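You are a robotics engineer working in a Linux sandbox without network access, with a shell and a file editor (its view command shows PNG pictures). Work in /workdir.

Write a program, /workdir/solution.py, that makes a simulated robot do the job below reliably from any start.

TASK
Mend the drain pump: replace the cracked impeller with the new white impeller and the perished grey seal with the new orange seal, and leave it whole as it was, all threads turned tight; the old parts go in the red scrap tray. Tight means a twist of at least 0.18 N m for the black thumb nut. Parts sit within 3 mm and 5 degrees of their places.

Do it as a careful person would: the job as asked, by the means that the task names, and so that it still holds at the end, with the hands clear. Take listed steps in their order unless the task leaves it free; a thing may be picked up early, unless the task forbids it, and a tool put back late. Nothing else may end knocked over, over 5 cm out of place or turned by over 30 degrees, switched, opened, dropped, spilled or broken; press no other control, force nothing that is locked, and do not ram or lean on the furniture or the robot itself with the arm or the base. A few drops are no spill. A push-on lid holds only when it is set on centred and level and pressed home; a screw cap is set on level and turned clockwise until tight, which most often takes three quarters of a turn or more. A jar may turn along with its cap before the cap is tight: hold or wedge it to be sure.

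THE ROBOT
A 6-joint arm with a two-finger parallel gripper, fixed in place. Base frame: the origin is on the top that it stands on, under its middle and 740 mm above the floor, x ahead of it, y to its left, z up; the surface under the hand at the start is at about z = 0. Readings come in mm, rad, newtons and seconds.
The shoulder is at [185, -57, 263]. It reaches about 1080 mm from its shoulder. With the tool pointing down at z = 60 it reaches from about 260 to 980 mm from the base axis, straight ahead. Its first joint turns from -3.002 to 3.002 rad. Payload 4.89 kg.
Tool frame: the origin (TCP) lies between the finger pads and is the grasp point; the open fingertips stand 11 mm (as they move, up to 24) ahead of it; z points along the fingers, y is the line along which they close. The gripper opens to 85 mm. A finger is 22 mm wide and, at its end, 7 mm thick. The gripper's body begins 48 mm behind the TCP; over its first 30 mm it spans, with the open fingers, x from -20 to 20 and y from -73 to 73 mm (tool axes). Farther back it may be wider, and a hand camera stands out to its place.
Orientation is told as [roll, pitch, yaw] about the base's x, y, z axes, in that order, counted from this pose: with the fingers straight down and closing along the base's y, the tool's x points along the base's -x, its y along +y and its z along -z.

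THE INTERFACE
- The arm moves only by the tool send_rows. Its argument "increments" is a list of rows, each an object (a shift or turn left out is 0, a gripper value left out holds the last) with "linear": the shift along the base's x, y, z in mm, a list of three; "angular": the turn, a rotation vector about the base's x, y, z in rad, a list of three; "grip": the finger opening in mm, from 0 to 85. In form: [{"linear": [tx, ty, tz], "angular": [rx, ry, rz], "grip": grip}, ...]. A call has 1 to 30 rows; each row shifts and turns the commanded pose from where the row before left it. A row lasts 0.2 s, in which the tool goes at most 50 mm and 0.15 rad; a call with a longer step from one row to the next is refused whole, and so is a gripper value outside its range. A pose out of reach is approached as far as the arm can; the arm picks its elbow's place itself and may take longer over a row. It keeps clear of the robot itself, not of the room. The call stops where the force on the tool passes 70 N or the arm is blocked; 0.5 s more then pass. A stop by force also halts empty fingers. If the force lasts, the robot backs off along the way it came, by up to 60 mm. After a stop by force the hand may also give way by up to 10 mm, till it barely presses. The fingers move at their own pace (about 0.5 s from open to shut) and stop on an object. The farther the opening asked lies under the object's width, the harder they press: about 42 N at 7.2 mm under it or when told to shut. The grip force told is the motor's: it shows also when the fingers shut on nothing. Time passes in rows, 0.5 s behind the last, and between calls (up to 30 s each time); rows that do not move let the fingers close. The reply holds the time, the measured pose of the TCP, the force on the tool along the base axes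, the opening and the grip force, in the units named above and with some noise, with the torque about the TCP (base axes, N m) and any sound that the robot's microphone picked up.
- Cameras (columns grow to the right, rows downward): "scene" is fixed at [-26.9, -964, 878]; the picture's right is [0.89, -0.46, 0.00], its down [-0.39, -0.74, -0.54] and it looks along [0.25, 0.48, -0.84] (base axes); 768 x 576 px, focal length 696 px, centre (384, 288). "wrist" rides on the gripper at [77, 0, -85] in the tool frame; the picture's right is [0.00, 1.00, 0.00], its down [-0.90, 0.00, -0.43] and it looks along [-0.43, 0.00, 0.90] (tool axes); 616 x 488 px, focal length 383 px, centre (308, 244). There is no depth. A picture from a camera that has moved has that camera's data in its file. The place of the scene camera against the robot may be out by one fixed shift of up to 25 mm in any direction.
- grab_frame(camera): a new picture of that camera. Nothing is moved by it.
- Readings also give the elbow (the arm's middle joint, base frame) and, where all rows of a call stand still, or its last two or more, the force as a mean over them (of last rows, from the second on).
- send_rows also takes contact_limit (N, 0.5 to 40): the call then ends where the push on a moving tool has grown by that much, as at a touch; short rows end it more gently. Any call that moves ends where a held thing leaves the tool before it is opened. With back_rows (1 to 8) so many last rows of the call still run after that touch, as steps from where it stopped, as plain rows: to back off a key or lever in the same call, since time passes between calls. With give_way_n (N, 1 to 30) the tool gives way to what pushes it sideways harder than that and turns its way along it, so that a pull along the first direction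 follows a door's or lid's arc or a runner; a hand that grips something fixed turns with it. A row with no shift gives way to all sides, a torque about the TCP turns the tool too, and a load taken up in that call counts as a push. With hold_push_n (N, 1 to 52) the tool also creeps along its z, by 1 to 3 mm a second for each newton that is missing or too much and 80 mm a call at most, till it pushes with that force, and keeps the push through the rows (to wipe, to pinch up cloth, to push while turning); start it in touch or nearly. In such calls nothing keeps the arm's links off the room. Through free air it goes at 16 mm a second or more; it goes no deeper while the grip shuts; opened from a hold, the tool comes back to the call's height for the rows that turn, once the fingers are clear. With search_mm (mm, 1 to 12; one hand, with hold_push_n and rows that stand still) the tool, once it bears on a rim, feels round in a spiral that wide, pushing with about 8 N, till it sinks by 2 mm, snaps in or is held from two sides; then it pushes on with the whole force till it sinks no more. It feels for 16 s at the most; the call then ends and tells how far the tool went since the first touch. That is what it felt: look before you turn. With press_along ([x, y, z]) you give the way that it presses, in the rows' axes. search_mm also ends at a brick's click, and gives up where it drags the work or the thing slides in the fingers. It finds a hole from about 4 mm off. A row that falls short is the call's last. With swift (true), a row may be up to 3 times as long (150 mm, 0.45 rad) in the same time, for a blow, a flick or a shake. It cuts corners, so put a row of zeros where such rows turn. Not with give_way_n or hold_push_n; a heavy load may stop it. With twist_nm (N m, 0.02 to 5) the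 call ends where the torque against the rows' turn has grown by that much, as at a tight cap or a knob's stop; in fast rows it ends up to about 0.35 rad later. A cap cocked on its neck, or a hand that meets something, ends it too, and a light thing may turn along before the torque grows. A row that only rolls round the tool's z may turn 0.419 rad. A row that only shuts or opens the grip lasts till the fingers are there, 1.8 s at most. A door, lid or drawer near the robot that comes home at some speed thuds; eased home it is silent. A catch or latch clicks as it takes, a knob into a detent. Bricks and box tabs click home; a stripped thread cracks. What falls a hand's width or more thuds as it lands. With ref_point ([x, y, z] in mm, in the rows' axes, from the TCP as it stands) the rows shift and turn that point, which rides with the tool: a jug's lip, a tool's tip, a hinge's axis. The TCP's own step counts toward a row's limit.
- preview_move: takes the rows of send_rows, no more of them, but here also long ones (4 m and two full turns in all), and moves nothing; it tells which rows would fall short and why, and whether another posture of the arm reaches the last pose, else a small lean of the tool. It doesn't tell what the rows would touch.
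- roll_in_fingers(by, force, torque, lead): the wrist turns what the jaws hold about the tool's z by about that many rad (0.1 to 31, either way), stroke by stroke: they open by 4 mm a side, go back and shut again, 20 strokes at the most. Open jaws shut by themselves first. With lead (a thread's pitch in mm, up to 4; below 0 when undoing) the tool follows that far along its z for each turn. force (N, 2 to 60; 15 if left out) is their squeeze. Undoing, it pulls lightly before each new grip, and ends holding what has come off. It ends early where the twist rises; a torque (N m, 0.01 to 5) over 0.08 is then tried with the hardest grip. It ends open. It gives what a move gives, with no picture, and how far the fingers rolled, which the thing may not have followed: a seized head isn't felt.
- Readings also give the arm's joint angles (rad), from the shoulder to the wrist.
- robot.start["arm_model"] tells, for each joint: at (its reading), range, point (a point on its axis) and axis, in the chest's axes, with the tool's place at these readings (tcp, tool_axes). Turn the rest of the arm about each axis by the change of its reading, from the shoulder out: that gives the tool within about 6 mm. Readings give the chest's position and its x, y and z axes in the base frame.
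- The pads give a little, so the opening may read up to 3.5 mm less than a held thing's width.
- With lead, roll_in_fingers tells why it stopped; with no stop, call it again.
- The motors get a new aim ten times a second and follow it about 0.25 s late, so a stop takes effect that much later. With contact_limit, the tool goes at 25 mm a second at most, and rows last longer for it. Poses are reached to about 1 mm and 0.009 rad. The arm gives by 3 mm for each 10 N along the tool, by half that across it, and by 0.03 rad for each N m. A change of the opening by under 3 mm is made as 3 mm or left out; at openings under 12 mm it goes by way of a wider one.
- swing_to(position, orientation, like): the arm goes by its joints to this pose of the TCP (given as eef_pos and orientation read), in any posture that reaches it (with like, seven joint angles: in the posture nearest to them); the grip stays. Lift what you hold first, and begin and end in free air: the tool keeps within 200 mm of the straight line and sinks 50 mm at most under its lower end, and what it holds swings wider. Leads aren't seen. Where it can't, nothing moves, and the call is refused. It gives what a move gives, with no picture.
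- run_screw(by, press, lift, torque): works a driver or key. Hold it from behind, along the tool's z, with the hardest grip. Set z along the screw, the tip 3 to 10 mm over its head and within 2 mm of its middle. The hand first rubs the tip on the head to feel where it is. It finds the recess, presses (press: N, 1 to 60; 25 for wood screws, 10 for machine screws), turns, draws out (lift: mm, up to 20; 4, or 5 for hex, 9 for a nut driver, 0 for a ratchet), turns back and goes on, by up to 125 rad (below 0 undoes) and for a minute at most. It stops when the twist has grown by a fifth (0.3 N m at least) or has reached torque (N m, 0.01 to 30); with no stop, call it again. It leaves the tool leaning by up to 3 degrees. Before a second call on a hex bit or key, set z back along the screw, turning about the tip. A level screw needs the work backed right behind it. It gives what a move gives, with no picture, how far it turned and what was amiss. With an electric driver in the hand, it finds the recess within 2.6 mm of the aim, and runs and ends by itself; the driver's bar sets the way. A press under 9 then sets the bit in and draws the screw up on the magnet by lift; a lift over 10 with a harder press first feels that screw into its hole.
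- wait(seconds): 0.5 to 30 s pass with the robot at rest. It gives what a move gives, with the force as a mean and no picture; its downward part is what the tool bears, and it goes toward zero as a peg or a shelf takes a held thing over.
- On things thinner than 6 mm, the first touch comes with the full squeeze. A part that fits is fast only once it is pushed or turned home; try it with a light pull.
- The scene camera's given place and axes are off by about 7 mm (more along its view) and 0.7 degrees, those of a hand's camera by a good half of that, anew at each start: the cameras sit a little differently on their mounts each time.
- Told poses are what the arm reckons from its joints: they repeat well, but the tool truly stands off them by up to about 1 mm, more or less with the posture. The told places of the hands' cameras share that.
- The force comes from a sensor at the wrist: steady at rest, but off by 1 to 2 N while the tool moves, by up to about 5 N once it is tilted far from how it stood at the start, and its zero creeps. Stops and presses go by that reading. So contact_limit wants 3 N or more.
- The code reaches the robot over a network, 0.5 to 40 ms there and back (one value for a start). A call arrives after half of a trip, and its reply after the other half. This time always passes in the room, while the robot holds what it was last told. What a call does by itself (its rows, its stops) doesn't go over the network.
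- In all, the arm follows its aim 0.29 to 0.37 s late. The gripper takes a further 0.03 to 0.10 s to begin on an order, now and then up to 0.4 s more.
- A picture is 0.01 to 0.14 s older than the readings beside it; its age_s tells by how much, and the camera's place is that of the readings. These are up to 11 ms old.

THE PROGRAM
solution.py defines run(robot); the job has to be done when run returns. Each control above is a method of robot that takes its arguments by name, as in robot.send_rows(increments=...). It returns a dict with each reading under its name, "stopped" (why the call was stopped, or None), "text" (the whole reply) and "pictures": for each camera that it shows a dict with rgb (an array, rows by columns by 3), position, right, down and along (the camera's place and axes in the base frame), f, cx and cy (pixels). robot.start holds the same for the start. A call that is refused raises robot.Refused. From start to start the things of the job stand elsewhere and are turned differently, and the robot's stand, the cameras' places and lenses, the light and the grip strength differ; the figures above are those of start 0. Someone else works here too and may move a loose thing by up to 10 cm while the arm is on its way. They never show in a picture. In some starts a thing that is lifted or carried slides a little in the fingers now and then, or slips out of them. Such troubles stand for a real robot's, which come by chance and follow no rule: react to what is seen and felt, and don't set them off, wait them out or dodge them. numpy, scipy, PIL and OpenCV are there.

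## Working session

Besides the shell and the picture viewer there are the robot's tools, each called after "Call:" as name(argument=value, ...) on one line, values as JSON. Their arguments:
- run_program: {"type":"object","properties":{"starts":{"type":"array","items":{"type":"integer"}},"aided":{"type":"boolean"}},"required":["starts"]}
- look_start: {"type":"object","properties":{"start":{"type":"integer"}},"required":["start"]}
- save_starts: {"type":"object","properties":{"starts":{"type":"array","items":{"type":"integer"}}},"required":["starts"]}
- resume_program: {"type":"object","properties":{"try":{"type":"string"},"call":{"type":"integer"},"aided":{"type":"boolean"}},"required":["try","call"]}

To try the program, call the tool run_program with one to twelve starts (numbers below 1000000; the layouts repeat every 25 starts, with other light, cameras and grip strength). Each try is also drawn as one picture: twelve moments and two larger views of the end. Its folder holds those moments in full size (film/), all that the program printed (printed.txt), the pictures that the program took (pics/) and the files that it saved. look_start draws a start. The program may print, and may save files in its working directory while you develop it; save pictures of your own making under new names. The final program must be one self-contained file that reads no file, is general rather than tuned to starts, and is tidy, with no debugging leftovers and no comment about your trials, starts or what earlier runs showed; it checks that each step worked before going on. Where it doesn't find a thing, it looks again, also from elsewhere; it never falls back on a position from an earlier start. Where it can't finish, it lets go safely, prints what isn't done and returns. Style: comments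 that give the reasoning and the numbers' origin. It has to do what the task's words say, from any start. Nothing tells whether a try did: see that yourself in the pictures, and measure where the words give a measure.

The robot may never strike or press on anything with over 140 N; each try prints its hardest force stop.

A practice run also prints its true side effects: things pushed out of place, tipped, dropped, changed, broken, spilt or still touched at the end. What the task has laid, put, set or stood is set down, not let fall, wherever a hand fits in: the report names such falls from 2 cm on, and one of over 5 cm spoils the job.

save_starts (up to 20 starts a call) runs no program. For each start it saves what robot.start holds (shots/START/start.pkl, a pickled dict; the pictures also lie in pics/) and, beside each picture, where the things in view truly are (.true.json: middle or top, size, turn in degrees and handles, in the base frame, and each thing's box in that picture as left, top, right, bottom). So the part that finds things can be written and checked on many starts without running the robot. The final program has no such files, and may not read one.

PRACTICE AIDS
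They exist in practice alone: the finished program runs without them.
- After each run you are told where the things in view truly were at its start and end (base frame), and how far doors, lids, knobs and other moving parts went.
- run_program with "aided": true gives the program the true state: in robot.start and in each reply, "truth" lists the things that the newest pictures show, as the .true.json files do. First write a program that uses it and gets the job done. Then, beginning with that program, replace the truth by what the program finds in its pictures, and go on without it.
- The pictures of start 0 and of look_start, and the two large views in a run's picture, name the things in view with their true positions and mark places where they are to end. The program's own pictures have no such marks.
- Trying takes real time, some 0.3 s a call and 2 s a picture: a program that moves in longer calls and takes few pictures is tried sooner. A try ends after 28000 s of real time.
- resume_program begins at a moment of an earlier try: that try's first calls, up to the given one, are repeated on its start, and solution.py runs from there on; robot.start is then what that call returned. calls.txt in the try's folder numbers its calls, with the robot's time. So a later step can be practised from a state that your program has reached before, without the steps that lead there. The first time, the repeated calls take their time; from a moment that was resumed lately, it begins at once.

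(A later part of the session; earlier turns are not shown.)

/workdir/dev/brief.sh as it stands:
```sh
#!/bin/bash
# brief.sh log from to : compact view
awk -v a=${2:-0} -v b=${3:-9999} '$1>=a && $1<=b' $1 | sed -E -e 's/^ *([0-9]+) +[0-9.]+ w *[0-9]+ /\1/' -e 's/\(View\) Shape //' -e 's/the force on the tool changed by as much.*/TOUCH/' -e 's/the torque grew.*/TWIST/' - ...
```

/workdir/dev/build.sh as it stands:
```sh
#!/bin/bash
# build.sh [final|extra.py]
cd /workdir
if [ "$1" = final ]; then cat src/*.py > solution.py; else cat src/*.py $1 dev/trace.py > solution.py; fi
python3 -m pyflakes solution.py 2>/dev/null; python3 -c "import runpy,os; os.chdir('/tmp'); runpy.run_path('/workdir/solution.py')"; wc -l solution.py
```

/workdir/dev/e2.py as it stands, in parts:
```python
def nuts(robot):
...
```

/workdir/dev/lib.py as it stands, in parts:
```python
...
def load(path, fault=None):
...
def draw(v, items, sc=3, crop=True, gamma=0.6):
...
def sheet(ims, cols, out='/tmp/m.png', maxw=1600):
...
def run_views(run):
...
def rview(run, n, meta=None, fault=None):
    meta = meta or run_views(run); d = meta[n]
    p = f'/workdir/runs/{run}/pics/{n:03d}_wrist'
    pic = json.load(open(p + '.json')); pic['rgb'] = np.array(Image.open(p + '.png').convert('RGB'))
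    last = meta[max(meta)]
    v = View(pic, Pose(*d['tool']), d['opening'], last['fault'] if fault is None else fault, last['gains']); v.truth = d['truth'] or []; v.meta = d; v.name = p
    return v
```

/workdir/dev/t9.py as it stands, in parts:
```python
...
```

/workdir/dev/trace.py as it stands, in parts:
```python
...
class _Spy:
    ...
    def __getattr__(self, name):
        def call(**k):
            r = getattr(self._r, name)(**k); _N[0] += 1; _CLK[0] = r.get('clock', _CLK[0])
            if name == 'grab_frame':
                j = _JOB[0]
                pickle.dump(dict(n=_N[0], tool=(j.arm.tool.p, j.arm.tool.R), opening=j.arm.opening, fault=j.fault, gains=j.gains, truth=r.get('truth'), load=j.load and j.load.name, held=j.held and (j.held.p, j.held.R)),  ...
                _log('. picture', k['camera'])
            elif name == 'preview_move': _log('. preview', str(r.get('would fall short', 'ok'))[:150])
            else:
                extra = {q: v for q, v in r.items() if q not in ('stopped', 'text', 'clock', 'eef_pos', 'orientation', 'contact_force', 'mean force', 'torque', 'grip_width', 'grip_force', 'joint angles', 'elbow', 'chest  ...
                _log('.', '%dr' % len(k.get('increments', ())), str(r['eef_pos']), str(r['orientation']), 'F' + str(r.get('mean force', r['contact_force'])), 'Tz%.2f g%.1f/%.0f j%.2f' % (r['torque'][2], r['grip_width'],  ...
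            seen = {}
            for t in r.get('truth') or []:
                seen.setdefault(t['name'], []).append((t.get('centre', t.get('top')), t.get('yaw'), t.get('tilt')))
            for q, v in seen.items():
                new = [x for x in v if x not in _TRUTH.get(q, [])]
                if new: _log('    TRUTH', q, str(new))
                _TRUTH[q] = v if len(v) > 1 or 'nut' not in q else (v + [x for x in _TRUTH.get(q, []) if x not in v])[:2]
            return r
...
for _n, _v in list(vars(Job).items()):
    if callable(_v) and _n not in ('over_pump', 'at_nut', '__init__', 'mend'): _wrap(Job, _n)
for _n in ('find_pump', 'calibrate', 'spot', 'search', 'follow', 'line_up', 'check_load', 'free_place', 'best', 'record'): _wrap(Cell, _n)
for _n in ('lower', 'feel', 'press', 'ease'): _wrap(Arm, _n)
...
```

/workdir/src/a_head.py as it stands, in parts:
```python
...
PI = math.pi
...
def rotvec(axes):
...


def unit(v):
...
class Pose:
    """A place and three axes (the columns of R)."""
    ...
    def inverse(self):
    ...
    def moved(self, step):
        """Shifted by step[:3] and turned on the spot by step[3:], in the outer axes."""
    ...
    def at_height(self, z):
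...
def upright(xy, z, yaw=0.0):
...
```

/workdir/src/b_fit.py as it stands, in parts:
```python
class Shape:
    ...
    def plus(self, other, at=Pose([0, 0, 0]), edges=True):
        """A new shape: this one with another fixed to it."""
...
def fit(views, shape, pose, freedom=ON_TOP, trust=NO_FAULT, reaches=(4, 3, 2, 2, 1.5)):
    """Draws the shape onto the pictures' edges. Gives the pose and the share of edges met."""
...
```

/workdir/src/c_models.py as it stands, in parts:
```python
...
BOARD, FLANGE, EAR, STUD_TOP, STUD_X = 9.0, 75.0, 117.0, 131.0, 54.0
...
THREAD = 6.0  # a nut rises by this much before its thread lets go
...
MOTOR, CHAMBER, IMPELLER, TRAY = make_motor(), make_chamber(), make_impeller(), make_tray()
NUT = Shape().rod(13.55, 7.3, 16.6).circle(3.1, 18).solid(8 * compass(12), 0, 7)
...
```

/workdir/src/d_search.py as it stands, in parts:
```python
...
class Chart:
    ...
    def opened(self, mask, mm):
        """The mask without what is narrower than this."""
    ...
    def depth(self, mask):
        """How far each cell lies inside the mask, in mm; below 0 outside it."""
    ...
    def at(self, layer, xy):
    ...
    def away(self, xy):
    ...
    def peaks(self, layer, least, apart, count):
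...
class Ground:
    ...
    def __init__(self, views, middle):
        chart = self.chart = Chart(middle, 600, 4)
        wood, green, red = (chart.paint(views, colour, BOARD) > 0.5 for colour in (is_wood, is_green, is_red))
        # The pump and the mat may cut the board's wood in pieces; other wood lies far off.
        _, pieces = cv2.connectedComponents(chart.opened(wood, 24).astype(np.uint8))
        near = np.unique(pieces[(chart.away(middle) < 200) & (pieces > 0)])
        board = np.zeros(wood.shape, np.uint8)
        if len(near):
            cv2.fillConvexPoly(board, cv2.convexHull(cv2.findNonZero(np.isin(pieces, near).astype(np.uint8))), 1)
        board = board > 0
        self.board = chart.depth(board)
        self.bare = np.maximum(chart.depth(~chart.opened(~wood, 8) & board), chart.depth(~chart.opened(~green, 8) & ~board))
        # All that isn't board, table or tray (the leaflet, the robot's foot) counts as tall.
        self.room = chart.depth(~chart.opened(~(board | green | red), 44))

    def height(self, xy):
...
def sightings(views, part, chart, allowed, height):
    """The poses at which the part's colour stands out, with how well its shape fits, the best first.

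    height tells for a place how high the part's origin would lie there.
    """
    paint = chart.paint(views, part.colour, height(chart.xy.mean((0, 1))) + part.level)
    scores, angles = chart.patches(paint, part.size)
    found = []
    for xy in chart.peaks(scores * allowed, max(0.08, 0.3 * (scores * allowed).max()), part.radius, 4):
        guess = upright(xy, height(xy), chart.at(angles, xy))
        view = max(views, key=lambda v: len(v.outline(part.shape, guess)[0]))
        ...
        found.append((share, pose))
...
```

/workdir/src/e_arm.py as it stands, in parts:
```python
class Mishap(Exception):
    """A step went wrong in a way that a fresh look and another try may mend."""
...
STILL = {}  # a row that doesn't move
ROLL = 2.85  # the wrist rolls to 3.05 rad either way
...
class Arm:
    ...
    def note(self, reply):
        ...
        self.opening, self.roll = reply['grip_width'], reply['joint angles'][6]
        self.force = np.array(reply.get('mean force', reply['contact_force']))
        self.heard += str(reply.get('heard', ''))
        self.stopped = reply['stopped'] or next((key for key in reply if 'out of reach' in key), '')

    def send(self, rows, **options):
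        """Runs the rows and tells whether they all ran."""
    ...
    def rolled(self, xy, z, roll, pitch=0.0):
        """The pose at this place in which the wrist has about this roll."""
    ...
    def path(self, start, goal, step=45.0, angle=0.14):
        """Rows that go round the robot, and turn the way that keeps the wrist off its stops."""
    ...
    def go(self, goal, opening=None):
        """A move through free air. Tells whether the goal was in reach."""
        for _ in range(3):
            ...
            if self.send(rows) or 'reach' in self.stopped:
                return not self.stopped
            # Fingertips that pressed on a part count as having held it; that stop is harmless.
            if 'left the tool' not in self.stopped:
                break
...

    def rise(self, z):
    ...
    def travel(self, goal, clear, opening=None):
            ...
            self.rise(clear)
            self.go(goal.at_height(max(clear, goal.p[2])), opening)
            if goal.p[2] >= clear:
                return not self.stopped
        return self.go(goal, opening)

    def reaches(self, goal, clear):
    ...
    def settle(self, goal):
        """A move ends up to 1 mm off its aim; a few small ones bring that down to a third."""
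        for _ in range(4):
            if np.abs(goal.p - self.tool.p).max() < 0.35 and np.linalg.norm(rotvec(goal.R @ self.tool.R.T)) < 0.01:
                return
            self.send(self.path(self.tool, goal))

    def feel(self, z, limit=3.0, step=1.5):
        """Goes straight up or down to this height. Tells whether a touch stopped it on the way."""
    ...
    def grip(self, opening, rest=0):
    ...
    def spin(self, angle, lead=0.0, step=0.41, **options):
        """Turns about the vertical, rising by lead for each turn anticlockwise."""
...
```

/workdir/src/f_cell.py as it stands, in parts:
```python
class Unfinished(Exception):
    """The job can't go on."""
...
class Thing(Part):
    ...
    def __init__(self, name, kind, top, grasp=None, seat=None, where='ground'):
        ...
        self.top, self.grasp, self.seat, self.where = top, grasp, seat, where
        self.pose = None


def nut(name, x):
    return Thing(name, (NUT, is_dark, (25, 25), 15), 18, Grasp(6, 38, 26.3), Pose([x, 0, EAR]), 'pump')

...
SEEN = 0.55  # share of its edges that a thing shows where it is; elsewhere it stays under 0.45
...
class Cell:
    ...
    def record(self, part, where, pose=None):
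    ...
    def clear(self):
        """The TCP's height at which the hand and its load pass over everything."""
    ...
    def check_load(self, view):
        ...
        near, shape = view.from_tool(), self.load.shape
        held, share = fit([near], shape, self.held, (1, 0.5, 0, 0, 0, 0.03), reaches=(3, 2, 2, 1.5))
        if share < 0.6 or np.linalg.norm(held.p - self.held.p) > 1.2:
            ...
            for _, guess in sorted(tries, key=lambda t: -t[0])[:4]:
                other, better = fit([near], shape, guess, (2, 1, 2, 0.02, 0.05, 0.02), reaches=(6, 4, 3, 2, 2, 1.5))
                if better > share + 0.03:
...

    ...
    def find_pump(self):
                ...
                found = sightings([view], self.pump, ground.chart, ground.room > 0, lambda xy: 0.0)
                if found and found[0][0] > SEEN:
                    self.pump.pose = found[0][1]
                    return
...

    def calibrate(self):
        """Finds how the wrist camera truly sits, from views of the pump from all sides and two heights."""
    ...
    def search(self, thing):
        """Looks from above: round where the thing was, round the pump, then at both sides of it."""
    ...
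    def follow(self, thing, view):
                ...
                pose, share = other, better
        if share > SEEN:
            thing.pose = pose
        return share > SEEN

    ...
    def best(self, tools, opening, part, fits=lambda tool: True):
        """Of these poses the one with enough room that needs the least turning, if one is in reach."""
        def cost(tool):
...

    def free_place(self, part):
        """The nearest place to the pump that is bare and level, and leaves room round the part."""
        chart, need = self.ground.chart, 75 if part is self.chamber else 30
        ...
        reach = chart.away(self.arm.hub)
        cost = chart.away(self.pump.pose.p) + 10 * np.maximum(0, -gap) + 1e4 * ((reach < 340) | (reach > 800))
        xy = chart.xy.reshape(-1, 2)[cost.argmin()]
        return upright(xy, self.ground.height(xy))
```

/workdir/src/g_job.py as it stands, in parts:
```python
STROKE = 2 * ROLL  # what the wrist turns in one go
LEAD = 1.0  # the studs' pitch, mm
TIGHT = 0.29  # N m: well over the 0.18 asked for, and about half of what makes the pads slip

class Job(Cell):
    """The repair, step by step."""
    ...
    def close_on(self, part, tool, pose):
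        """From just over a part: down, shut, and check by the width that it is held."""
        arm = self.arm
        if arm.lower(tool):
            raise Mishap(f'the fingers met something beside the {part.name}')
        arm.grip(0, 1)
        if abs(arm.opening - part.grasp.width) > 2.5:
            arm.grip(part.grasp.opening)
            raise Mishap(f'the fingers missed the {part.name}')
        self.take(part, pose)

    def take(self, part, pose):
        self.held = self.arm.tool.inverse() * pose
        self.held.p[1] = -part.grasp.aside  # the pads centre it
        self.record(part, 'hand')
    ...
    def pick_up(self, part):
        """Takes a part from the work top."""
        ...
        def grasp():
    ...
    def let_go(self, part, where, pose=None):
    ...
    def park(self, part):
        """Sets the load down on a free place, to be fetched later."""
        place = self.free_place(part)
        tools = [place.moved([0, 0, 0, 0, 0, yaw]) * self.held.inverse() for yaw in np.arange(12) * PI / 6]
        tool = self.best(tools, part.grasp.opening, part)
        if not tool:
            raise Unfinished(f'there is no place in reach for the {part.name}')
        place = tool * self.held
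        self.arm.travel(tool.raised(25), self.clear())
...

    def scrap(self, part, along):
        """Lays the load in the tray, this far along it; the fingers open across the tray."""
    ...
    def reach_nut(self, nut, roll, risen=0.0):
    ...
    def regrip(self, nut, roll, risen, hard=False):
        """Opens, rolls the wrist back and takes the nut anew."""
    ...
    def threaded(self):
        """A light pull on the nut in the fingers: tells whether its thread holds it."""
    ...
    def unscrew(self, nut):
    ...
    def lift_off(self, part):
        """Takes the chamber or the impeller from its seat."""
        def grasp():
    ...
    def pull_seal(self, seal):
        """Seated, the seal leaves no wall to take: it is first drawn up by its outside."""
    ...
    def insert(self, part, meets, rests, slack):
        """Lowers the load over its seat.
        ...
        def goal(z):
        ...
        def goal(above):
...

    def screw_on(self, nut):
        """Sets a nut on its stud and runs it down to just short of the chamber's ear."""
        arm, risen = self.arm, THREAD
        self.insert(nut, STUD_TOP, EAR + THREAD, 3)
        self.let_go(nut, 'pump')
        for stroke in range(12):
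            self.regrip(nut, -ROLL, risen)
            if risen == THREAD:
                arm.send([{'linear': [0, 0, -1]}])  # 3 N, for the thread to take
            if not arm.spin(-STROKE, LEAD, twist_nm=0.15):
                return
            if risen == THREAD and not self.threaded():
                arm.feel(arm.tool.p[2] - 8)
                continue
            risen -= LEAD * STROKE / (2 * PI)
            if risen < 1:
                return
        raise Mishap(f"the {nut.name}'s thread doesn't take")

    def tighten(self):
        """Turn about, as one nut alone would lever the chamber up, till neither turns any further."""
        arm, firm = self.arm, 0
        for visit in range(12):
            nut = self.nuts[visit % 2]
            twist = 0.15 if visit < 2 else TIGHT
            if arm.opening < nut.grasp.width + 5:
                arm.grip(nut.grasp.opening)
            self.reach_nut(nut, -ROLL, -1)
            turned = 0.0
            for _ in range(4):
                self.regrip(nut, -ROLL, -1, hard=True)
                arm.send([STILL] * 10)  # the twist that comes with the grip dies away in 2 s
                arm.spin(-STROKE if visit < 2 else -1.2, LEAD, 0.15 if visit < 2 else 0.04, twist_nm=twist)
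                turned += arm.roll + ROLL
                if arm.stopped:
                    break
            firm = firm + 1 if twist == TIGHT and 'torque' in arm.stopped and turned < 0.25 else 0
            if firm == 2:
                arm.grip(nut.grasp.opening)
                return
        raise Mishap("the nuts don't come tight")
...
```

View /tmp/m.png

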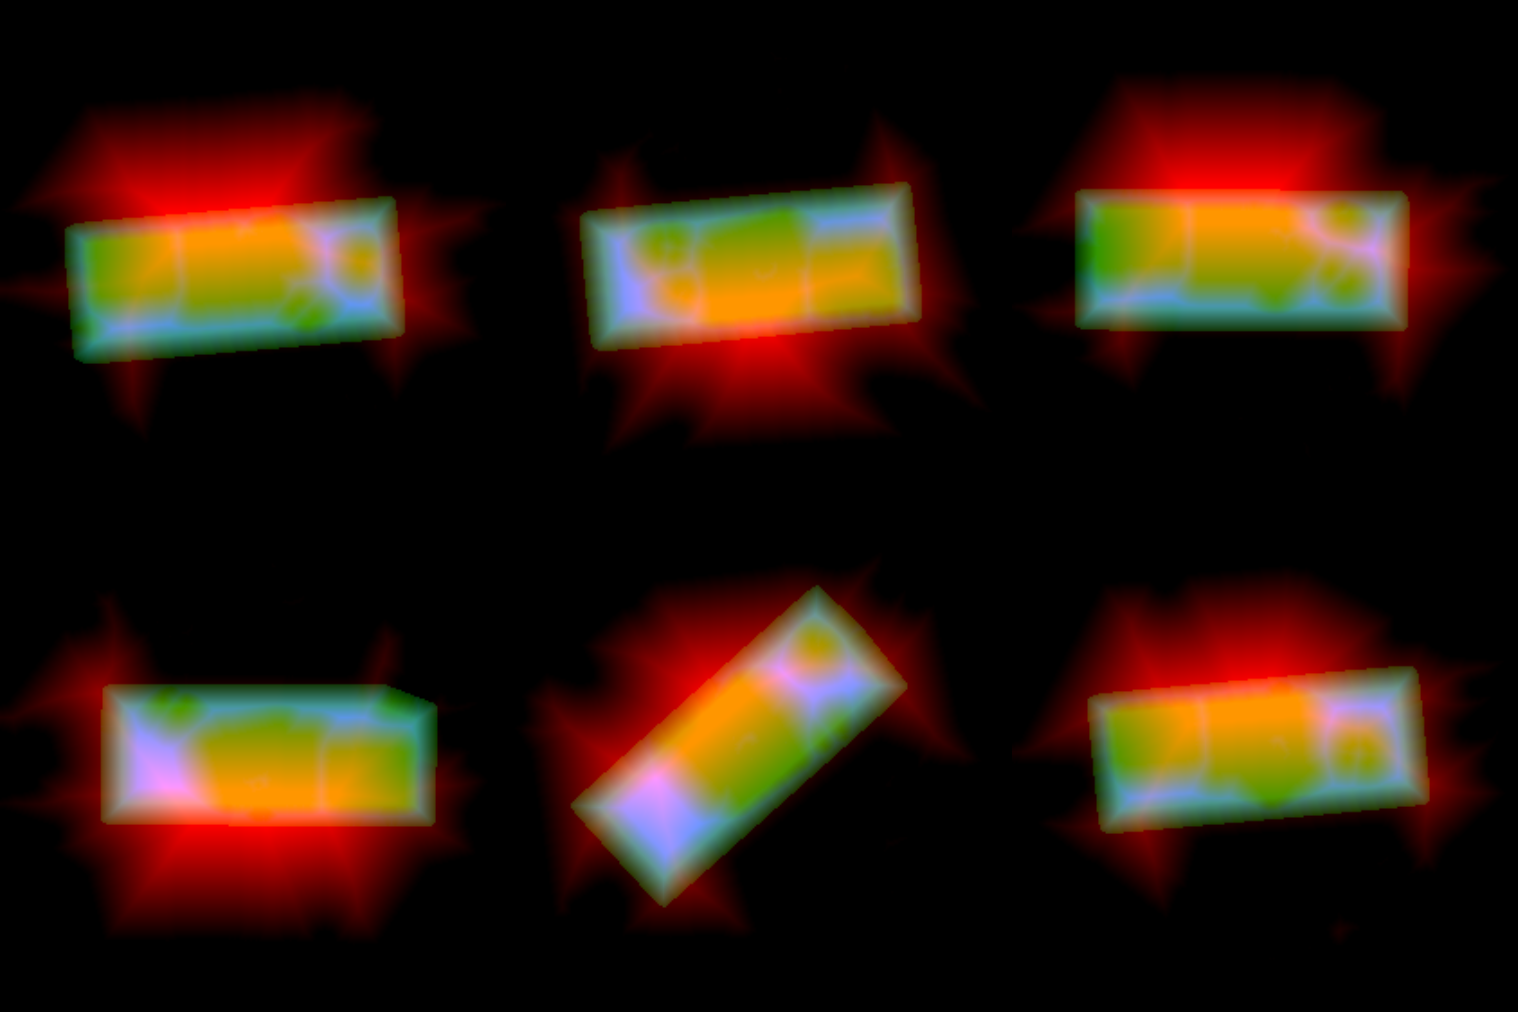

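```bash
cd /workdir; ls runs/018_start6/pics/*wrist.png | xargs -n1 basename | tr '\n' ' '; python3 - <<'E'
exec(open('/workdir/dev/lib.py').read())
print(sorted(run_views('018_start6')))
E
head -12 runs/018_start6/calls.txt | cut -c1-150
```

```text
000_wrist.png 003_wrist.png 006_wrist.png 008_wrist.png 011_wrist.png 013_wrist.png 016_wrist.png 018_wrist.png 021_wrist.png 023_wrist.png 027_wrist.png 032_wrist.png 100_wrist.png 107_wrist.png 120_wrist.png 177_wrist.png 183_wrist.png 194_wrist.png 200_wrist.png 206_wrist.png 217_wrist.png 222_wrist.png 228_wrist.png 239_wrist.png 256_wrist.png 262_wrist.png 268_wrist.png 279_wrist.png 285_wrist.png 289_wrist.png 301_wrist.png 323_wrist.png 328_wrist.png 332_wrist.png 339_wrist.png 351_wrist.png 367_wrist.png 373_wrist.png 377_wrist.png 398_wrist.png 403_wrist.png 408_wrist.png 467_wrist.png 473_wrist.png 477_wrist.png 484_wrist.png 545_wrist.png 557_wrist.png 569_wrist.png 580_wrist.png 596_wrist.png 611_wrist.png 622_wrist.png [1, 3, 5, 7, 9, 11, 13, 15, 17, 19, 22, 26, 79, 85, 96, 146, 152, 162, 167, 173, 183, 188, 193, 203, 219, 225, 230, 241, 246, 250, 261, 282, 287, 291, 298, 308, 324, 329, 333, 353, 358, 362, 419, 424, 428, 435, 493, 505, 516, 527, 542, 557, 568]
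1 0.1 s grab_frame
2 3.0 s send_rows
3 3.0 s grab_frame
4 6.8 s send_rows
5 6.8 s grab_frame
6 10.1 s send_rows
7 10.1 s grab_frame
8 13.3 s send_rows
9 13.3 s grab_frame
10 16.6 s send_rows
11 16.6 s grab_frame
12 18.5 s send_rows
```

```bash
cd /workdir; python3 - <<'E'
s=open('dev/lib.py').read()
s=s.replace("""    p = f'/workdir/runs/{run}/pics/{n:03d}_wrist'
""","""    ns = [k for k in sorted(meta) if meta[k].get('camera', 'scene' if k == 1 else 'wrist') == 'wrist']
    files = sorted(glob.glob(f'/workdir/runs/{run}/pics/*_wrist.png'), key=lambda f: int(os.path.basename(f).split('_')[0]))
    p = files[len(files) - len(ns) + ns.index(n)][:-4]
""")
open('dev/lib.py','w').write(s)
s=open('dev/trace.py').read()
s=s.replace("dict(n=_N[0], tool","dict(n=_N[0], camera=k['camera'], tool")
open('dev/trace.py','w').write(s)
E
python3 dev/t9.py
```

```text
(no output)
```

View /tmp/m.png

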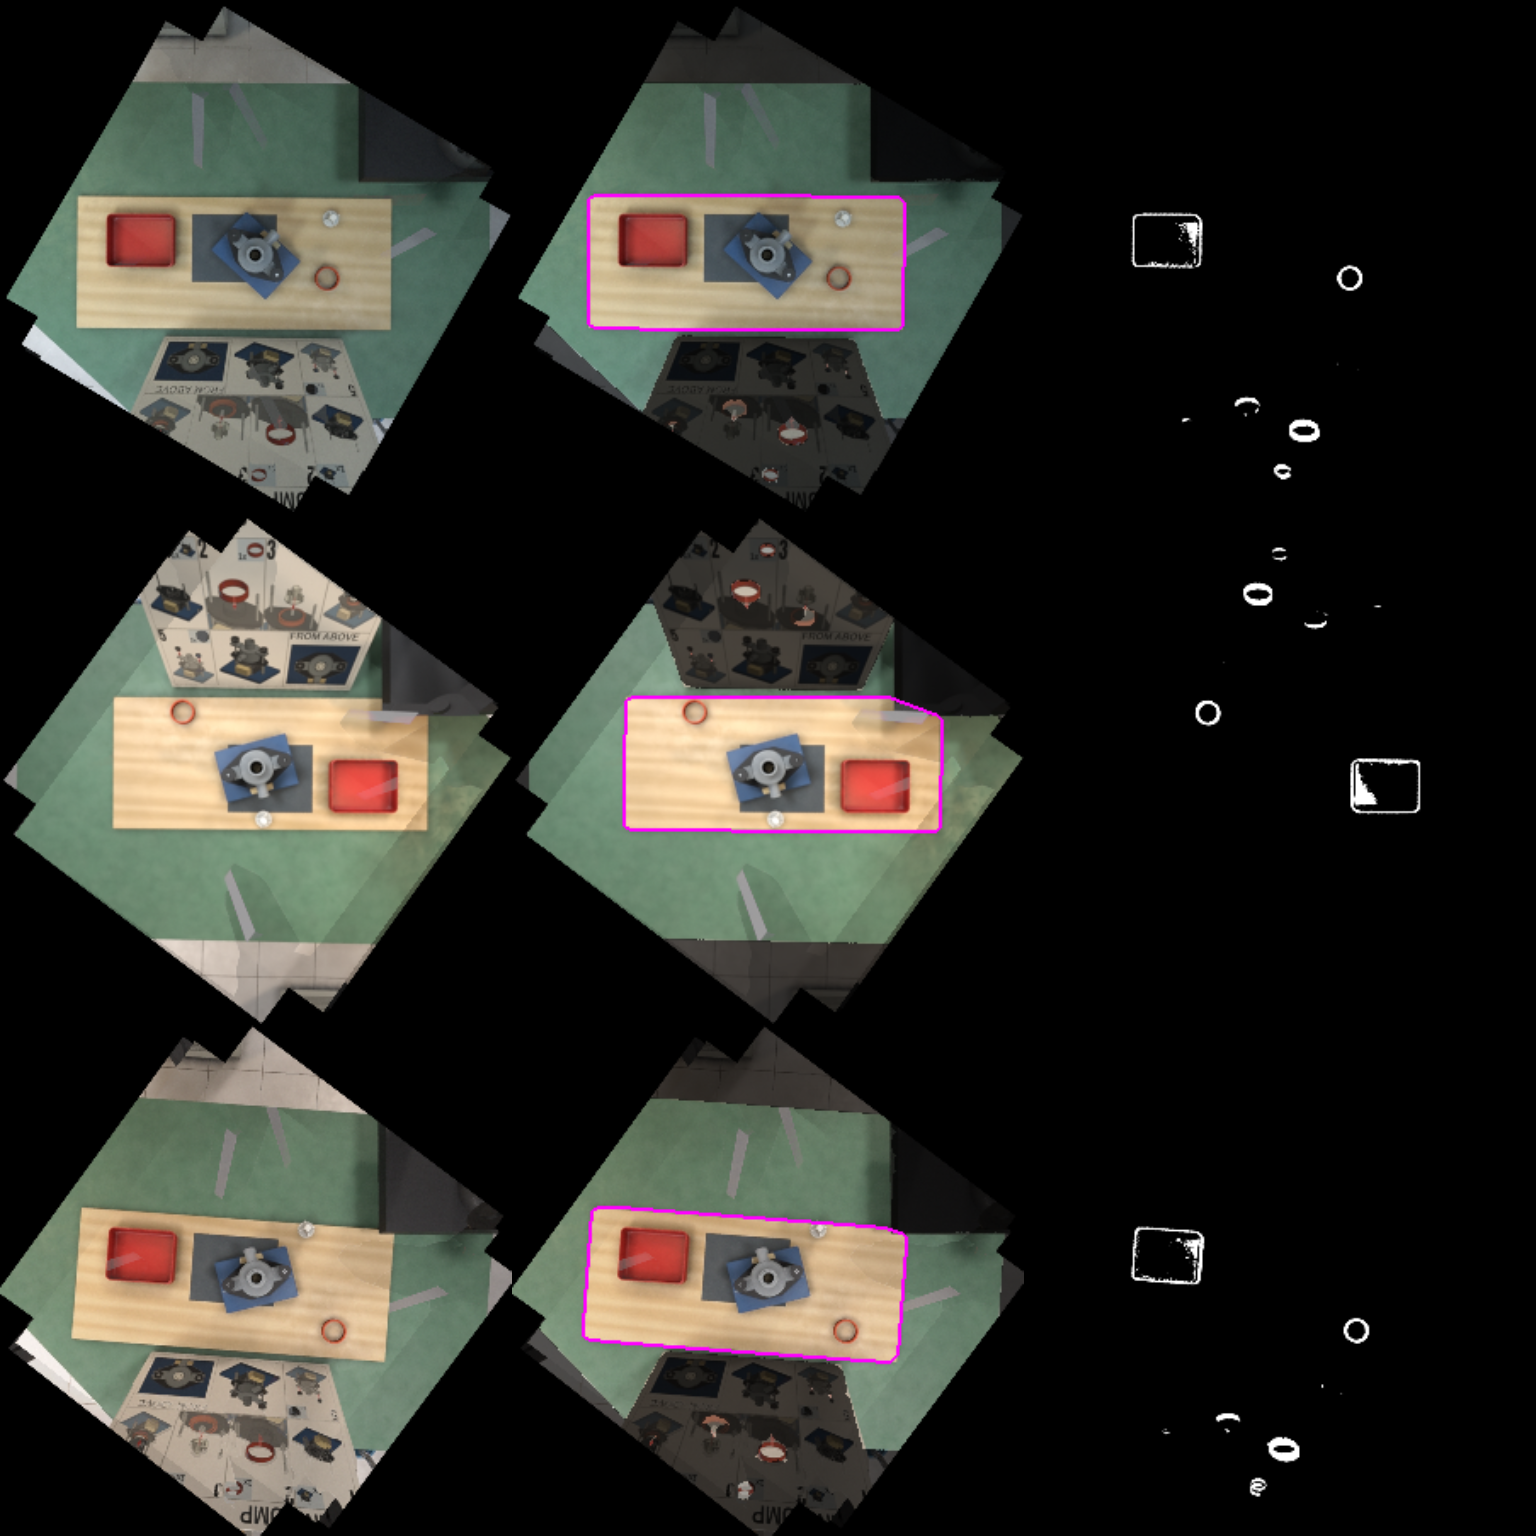

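```bash
cd /workdir; for s in 0 1; do grep -n -E 'short|reach' runs/018_start$s/log.txt | grep -v reach_nut | cut -c1-260 | head -12; W=200 dev/brief.sh runs/018_start$s/log.txt 0 999 | tail -22 | head -8; done; grep -h -E 'out of reach' runs/018_*/log.txt | cut -c1-330 | head
```

```text
344: 154  263.9 w 373   . preview row 4 (row 4: the arm would meet the robot's body; short by 7.0 mm and 0.0 rad; no clear posture reaches the last pose from here; it does with the too
345: 155  263.9 w 374   . preview row 4 (row 4: the arm would meet the robot's body; short by 7.0 mm and 0.0 rad; no clear posture reaches the last pose from here; it does with the too
346: 156  263.9 w 374   . preview row 4 (row 4: the arm would meet the robot's body; short by 9.0 mm and 0.0 rad; no clear posture reaches the last pose from here; it does with the too
347: 157  263.9 w 374   . preview row 5 (row 5: the arm would meet the robot's body; short by 6.0 mm and 0.0 rad; no clear posture reaches the last pose from here; it does with the too
348: 158  263.9 w 374   . preview row 4 (row 4: the arm would meet the robot's body; short by 9.0 mm and 0.0 rad; no clear posture reaches the last pose from here; it does with the too
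349: 159  263.9 w 374   . preview row 6 (row 6: the arm would meet the robot's body; short by 6.0 mm and 0.0 rad; another posture of the arm reaches the last pose)
350: 160  263.9 w 374   . preview row 5 (row 5: the arm would meet the robot's body; short by 10.0 mm and 0.0 rad; no clear posture reaches the last pose from here; it does with the to
351: 161  263.9 w 374   . preview row 6 (row 6: the arm would meet the robot's body; short by 9.0 mm and 0.0 rad; no clear posture reaches the last pose from here; it does with the too
352: 162  263.9 w 374   . preview row 6 (row 6: the arm would meet the robot's body; short by 9.0 mm and 0.0 rad; no clear posture reaches the last pose from here; it does with the too
353: 163  263.9 w 374   . preview row 7 (row 7: the arm would meet the robot's body; short by 7.0 mm and 0.0 rad; no clear posture reaches the last pose from here; it does with the too
354: 164  263.9 w 374   . preview row 8 (row 8: the arm would meet the robot's body; short by 7.0 mm and 0.0 rad; no clear posture reaches the last pose from here; it does with the too
355: 164  263.9 w 374 ! park Unfinished('there is no place in reach for the chamber')
152    = fit <-0.5 -0.0 77.9 y-1.572 l0.004> (1,0.50,0,0,0,0.03) -> (<-0.7 -0.2 77.9 y-1.575 l0.004>,0.93)
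152 > draw_off chamber
153   . 10r [245.7,-470.9,177.5] [0.002,0.002,-2.899] F[0.2,-0.5,-1.5] Tz-0.01 g30.7/42 j1.44   
153       TRUTH grey pump chamber [([233.0,-475.0,135.0],-76.0,0)]
153  < feel False
153> park chamber
153 > free_place chamber
153 < free_place <29.9 -467.9 0.0 y-0.000 l0.000>
335: 155  257.6 w 349   . preview row 2, 3, 4 (row 2: the arm would meet the robot's body; short by 11.0 mm and 0.017 rad; no clear posture reaches the last pose from here; it does wit
336: 156  257.6 w 349   . preview row 3, 4, 5 (row 3: the arm would meet the robot's body; short by 14.0 mm and 0.105 rad; no clear posture reaches the last pose from here; it does wit
337: 157  257.6 w 349   . preview row 2, 3, 4 (row 2: the arm would meet the robot's body; short by 11.0 mm and 0.035 rad; no clear posture reaches the last pose from here; it does wit
338: 158  257.6 w 349   . preview row 4, 5, 6 (row 4: the arm would meet the robot's body; short by 15.0 mm and 0.14 rad; another posture of the arm reaches the last pose)
339: 159  257.6 w 349   . preview row 3, 4, 5 (row 3: the arm would meet the robot's body; short by 11.0 mm and 0.07 rad; no clear posture reaches the last pose from here; it does with
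340: 160  257.6 w 350   . preview row 3, 4, 5 (row 3: the arm would meet the robot's body; short by 12.0 mm and 0.105 rad; no clear posture reaches the last pose from here; it does wit
341: 161  257.6 w 350   . preview row 4, 5, 6 (row 4: the arm would meet the robot's body; short by 12.0 mm and 0.14 rad; no clear posture reaches the last pose from here; it does with
342: 162  257.6 w 350   . preview row 5, 6, 7 (row 5: the arm would meet the robot's body; short by 13.0 mm and 0.192 rad; no clear posture reaches the last pose from here; it does wit
343: 163  257.6 w 350   . preview row 6, 7, 8 (row 6: the arm would meet the robot's body; short by 15.0 mm and 0.244 rad; no clear posture reaches the last pose from here; it does wit
344: 164  257.6 w 350   . preview row 2, 3, 4 (row 2: the arm would meet the robot's body; short by 13.0 mm and 0.017 rad; no clear posture reaches the last pose from here; it does wit
345: 165  257.6 w 350   . preview row 2, 3, 4 (row 2: the arm would meet the robot's body; short by 13.0 mm and 0.052 rad; no clear posture reaches the last pose from here; it does wit
346: 165  257.6 w 350 ! park Unfinished('there is no place in reach for the chamber')
153    = fit <-0.2 -0.0 77.6 y-1.569 l0.010> (1,0.50,0,0,0,0.03) -> (<-0.4 0.6 77.6 y-1.566 l0.010>,0.87)
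153 > draw_off chamber
154   . 10r [267.4,-441.0,177.8] [-0.01,-0.001,-2.822] F[-0.7,0.1,-0.8] Tz-0.03 g30.8/45 j1.42   
154       TRUTH grey pump chamber [([254.0,-446.0,135.0],-72.0,0)]
154  < feel False
154> park chamber
154 > free_place chamber
154 < free_place <82.9 -365.0 0.0 y-0.000 l0.000>
   2    3.1 w   3   . 12r [230.7, 378.2, 457.6] [0.002, 0.403, -1.292] F[0.4, -0.7, 0.6] Tz0.00 g85.2/0 j1.89   {'out of reach, approached as far as the arm can': "row 11 (row 11: the arm would meet the robot's body; short by 30.0 mm and 0.14 rad)"}
   4    5.9 w   8  . 3r [230.4, 378.9, 458.5] [0.002, 0.403, -1.29] F[0.5, -0.4, 0.1] Tz0.01 g85.2/0 j1.89   {'out of reach, approached as far as the arm can': "row 1 (row 1: the arm would meet the robot's body; short by 32.0 mm and 0.035 rad)"}
```

```bash
cd /workdir; cat > dev/t10.py <<'E'
exec(open('/workdir/dev/lib.py').read())
run='018_start14'; m=run_views(run)
whole=MOTOR.plus(CHAMBER,Pose([0,0,75])).plus(NUT,Pose([54,0,117])).plus(NUT,Pose([-54,0,117]))
ims=[]
for n,p in ((22,upright((537,-177),0,-1.01)),(478,upright((537.4,-177.3),0,-1.017))):
    n=min(m,key=lambda k:abs(k-n)); v=rview(run,n,m); p,s=fit([v],whole,p); print(n,s)
    ims.append(draw(v,[(whole,p)],sc=2,crop=False))
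sheet(ims,2,maxw=2000)
E
python3 dev/t10.py
```

```text
23 0.8785578747628083
478 0.694980694980695
```

View /tmp/m.png

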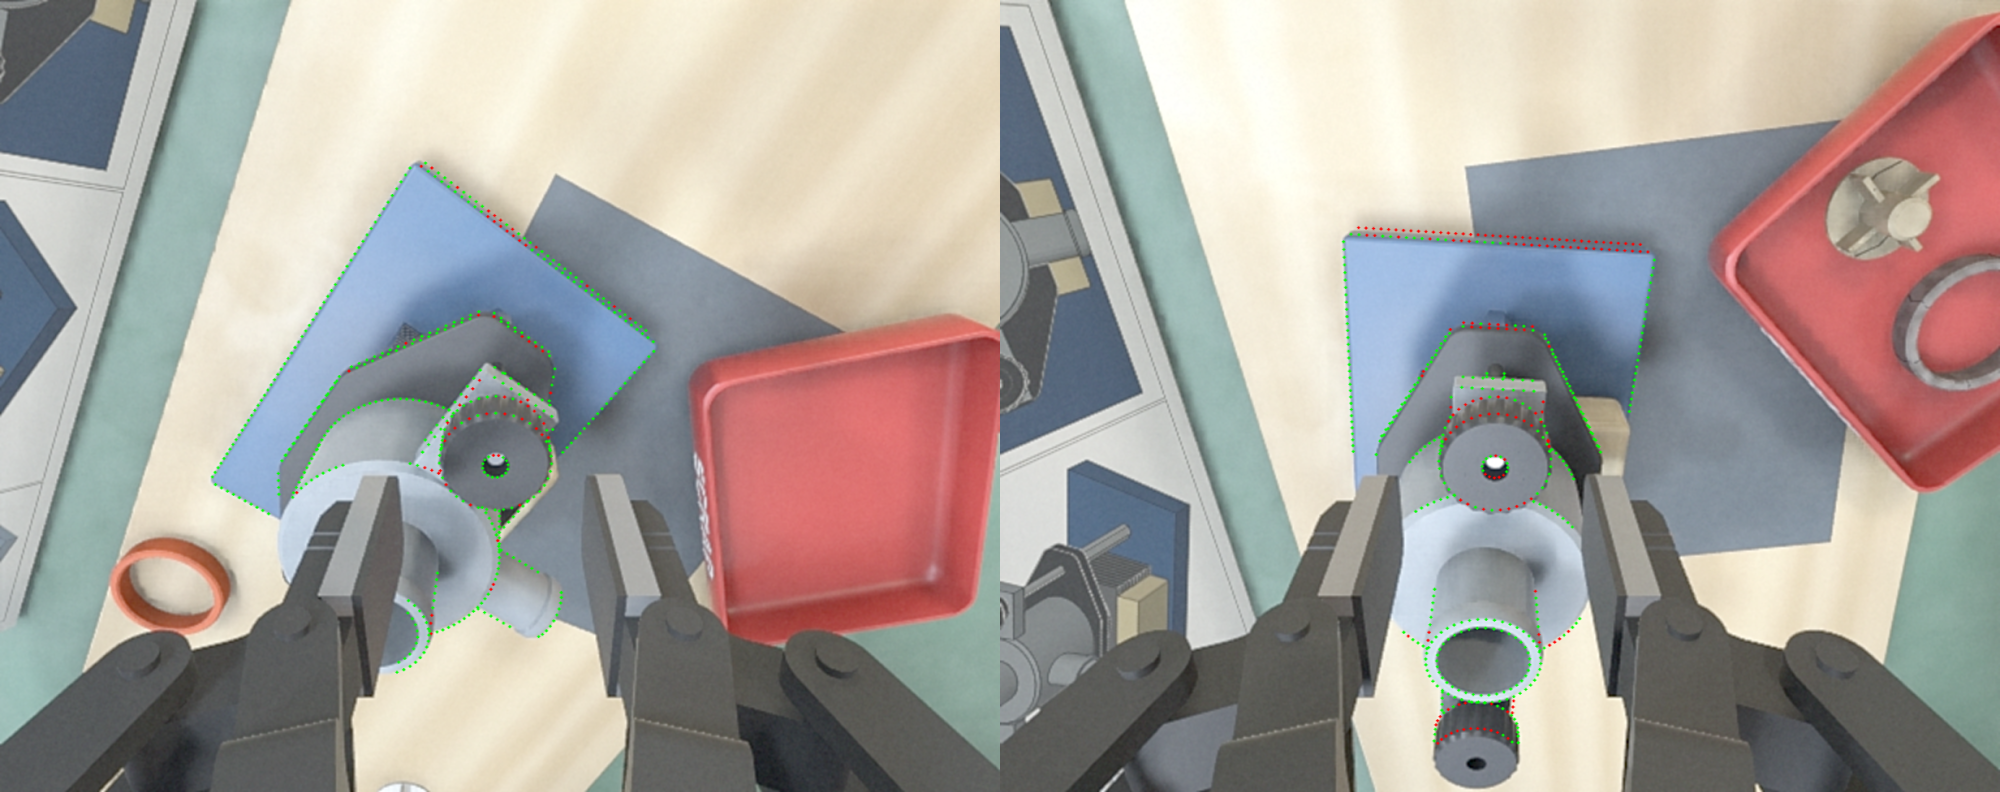

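```bash
cd /workdir; cp -r src dev/src_018; python3 - <<'E'
import re
def sub(path, old, new):
    s=open(path).read(); assert s.count(old)==1,(path,old,s.count(old)); open(path,'w').write(s.replace(old,new))

# ground: only the level area that hangs together with the board
sub('src/d_search.py',"""        self.room = chart.depth(~chart.opened(~(board | green | red), 44))
""","""        _, pieces = cv2.connectedComponents((~chart.opened(~(board | green | red), 44)).astype(np.uint8))
        self.room = chart.depth(pieces == max(1, chart.at(pieces, middle)))
""")
sub('src/d_search.py',"max(0.08, 0.3 * (scores * allowed).max()), part.radius, 4)","max(0.06, 0.2 * (scores * allowed).max()), part.radius, 6)")

sub('src/e_arm.py',"""        self.force = np.array(reply.get('mean force', reply['contact_force']))
""","""        self.force, self.twist = np.array(reply.get('mean force', reply['contact_force'])), reply['torque'][2]
""")
sub('src/e_arm.py',"""            self.go(goal.at_height(max(clear, goal.p[2])), opening)
            if goal.p[2] >= clear:
                return not self.stopped
        return self.go(goal, opening)
""","""            self.go(goal.at_height(max(clear, goal.p[2])), opening)
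            if goal.p[2] >= clear or np.linalg.norm((goal.p - self.tool.p)[:2]) > 12:
                return
        self.go(goal, opening)
""")
sub('src/e_arm.py','''"""A move through free air. Tells whether the goal was in reach."""''','''"""A move through free air, as far as the arm reaches."""''')
sub('src/e_arm.py',"                return not self.stopped\n            # Finger","                return\n            # Finger")
sub('src/e_arm.py','''        """A move ends up to 1 mm off its aim; a few small ones bring that down to a third."""
        for _ in range(4):
            if np.abs(goal.p - self.tool.p).max() < 0.35 and np.linalg.norm(rotvec(goal.R @ self.tool.R.T)) < 0.01:
''','''        """A move ends up to 1 mm off its aim; a few small ones halve that."""
        for _ in range(3):
            if np.abs(goal.p - self.tool.p).max() < 0.5 and np.linalg.norm(rotvec(goal.R @ self.tool.R.T)) < 0.012:
''')

sub('src/f_cell.py',"""        held, share = fit([near], shape, self.held, (1, 0.5, 0, 0, 0, 0.03), reaches""","""        twist = 0.02 if self.load.period else 0  # a round thing's turn can't be seen
        held, share = fit([near], shape, self.held, (1, 0.5, 0, 0, 0, twist), reaches""")
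sub('src/f_cell.py',"(2, 1, 2, 0.02, 0.05, 0.02)","(2, 1, 2, 0.02, 0.05, twist)")
sub('src/f_cell.py','''    def free_place(self, part):
        """The nearest place to the pump that is bare and level, and leaves room round the part."""''','''    def free_places(self, part):
        """Places that are bare and level and leave room round the part, the nearest to the pump first."""''')
sub('src/f_cell.py','''        cost = chart.away(self.pump.pose.p) + 10 * np.maximum(0, -gap) + 1e4 * ((reach < 340) | (reach > 800))
        xy = chart.xy.reshape(-1, 2)[cost.argmin()]
        return upright(xy, self.ground.height(xy))
''','''        cost = chart.away(self.pump.pose.p) + 10 * np.maximum(0, -gap) + 1e4 * ((reach < 340) | (reach > 800))
        return [upright(xy, self.ground.height(xy)) for xy in chart.peaks(-cost, -1e4, 40, 30)]
''')
sub('src/f_cell.py',"""        if found and found[0][0] > SEEN:
            thing.pose = found[0][1]""","""        if found and found[0][0] > thing.enough:
            thing.pose = found[0][1]""")
sub('src/f_cell.py',"""        if share > SEEN:
            thing.pose = pose
        return share > SEEN""","""        if share > thing.enough:
            thing.pose = pose
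        return share > thing.enough""")
sub('src/f_cell.py',"""        self.pose = None

""","""        self.pose = None
        # The share of its edges that it must show; a large thing meets few by chance.
        self.enough = 0.45 if self.radius > 60 else 0.6

""")

sub('src/g_job.py','''        place = self.free_place(part)
        tools = [place.moved([0, 0, 0, 0, 0, yaw]) * self.held.inverse() for yaw in np.arange(12) * PI / 6]
        tool = self.best(tools, part.grasp.opening, part)
        if not tool:
            raise Unfinished(f'there is no place in reach for the {part.name}')
''','''        arm = self.arm
        for place in self.free_places(part):
            # It should stay in reach if it ends up a little nearer to the robot.
            nearer = place.p[:2] + 25 * unit(arm.hub - place.p[:2])
            if arm.reaches(arm.rolled(nearer, place.p[2] + self.held.p[2], arm.roll / 2), self.clear()):
                tools = [place.moved([0, 0, 0, 0, 0, yaw]) * self.held.inverse() for yaw in np.arange(12) * PI / 6]
                tool = self.best(tools, part.grasp.opening, part)
                if tool:
                    break
        else:
            raise Unfinished(f'there is no place in reach for the {part.name}')
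''')
s=open('src/g_job.py').read()
a=s.index('    def screw_on(self, nut):')
s=s[:a]+'''    def screw_on(self, nut):
        """Sets a nut on its stud and runs it down to just short of the chamber's ear."""
        arm, risen = self.arm, THREAD
        self.insert(nut, STUD_TOP, EAR + THREAD, 3)
        self.let_go(nut, 'pump')
        for stroke in range(12):
            self.regrip(nut, -ROLL, risen)
            if risen == THREAD:
                arm.send([{'linear': [0, 0, -1]}])  # 3 N, for the thread to take
            free = arm.spin(-STROKE, LEAD, twist_nm=0.15)
            if risen == THREAD and not self.threaded():
                arm.feel(arm.tool.p[2] - 8)
                continue
            risen -= LEAD * STROKE / (2 * PI)
            if risen < 1 or not free:
                return arm.grip(nut.grasp.opening)
        raise Mishap(f"the {nut.name}'s thread doesn't take")

    def wrench(self, nut, twist, step):
        """Turns a nut on till it resists with this twist. Gives the turn made and the twist left on it."""
        arm, turned = self.arm, 0.0
        self.reach_nut(nut, -ROLL, -1)
        for _ in range(8):
            zero = arm.twist
            self.regrip(nut, -ROLL, -1, hard=True)
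            arm.send([STILL] * 10)  # most of the twist that comes with the grip dies away in 2 s
            free = arm.spin(-30 * step, LEAD, step, twist_nm=twist + max(0, arm.twist - zero))
            turned, left = turned + arm.roll + ROLL, zero - arm.twist
            arm.grip(nut.grasp.opening)
            if not free:
                return turned, left
        raise Mishap(f"the {nut.name} turns on and on")

    def tighten(self):
        """Turn about, as one nut alone would lever the chamber up, till neither turns any further."""
        for nut in self.nuts:
            self.wrench(nut, 0.15, 0.15)
        firm = 0
        for visit in range(10):
            # The pads roll by up to 0.3 rad over the knurls of a nut that stands still.
            turned, twist = self.wrench(self.nuts[visit % 2], TIGHT + 0.05, 0.04)
            firm = firm + 1 if turned < 0.4 and twist > TIGHT else 0
            if firm == 2:
                return
        raise Mishap("the nuts don't come tight")

    # The plan

    def take_off(self, part):
        if part in self.nuts:
            self.unscrew(part)
        elif part is self.old_seal:
            self.pull_seal(part)
        else:
            self.lift_off(part)

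    def put_aside(self, part):
        if part.where == 'pump':
            self.take_off(part)
        if part.where == 'hand':
            self.park(part)

    def discard(self, part):
        if part.where == 'pump':
            self.take_off(part)
        if part.where == 'ground':
            self.pick_up(part)
        if part.where == 'hand':
            self.scrap(part, 28 if part is self.old_seal else -38)

    def put_on(self, part):
        if part.where != 'hand':
            self.pick_up(part)
        if part in self.nuts:
            self.screw_on(part)
        else:
            {self.new_seal: self.fit_seal, self.new_impeller: self.fit_impeller, self.chamber: self.fit_chamber}[part](part)

    def persist(self, step, *args):
        for _ in range(4):
            try:
                return step(*args)
            except Dropped as trouble:
                print(f'Trying again: {trouble}')
                part = self.load
                self.record(part, 'ground', upright(self.arm.tool.p, BOARD))
                self.search(part)
            except Mishap as trouble:
                print(f'Trying again: {trouble}')
                if not self.load:
                    self.arm.grip(min(85, self.arm.opening + 8))
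                self.arm.rise(self.clear())
        raise Unfinished('gave up')

    def mend(self):
        self.calibrate()
        for part in self.nuts + [self.chamber]:
            self.persist(self.put_aside, part)
        for part in (self.old_impeller, self.old_seal):
            self.persist(self.discard, part)
        for part in [self.new_seal, self.new_impeller, self.chamber] + self.nuts:
            self.persist(self.put_on, part)
        self.persist(self.tighten)
        self.arm.rise(300)


def run(robot):
    job = Job(robot)
    try:
        job.mend()
    except (Mishap, Unfinished) as trouble:
        print('Not done:', trouble)
        job.arm.rise(300)
'''
s=s.replace("TIGHT = 0.29  # N m: well over the 0.18 asked for, and about half of what makes the pads slip","TIGHT = 0.24  # N m: a third over the 0.18 asked for, and under half of what makes the pads slip")
open('src/g_job.py','w').write(s)
sub('dev/trace.py',"'free_place', ","")
sub('dev/trace.py',"'__init__', 'mend')","'__init__', 'mend', 'persist', 'take_off')")
E
dev/build.sh
```

```text
1457 solution.py
```

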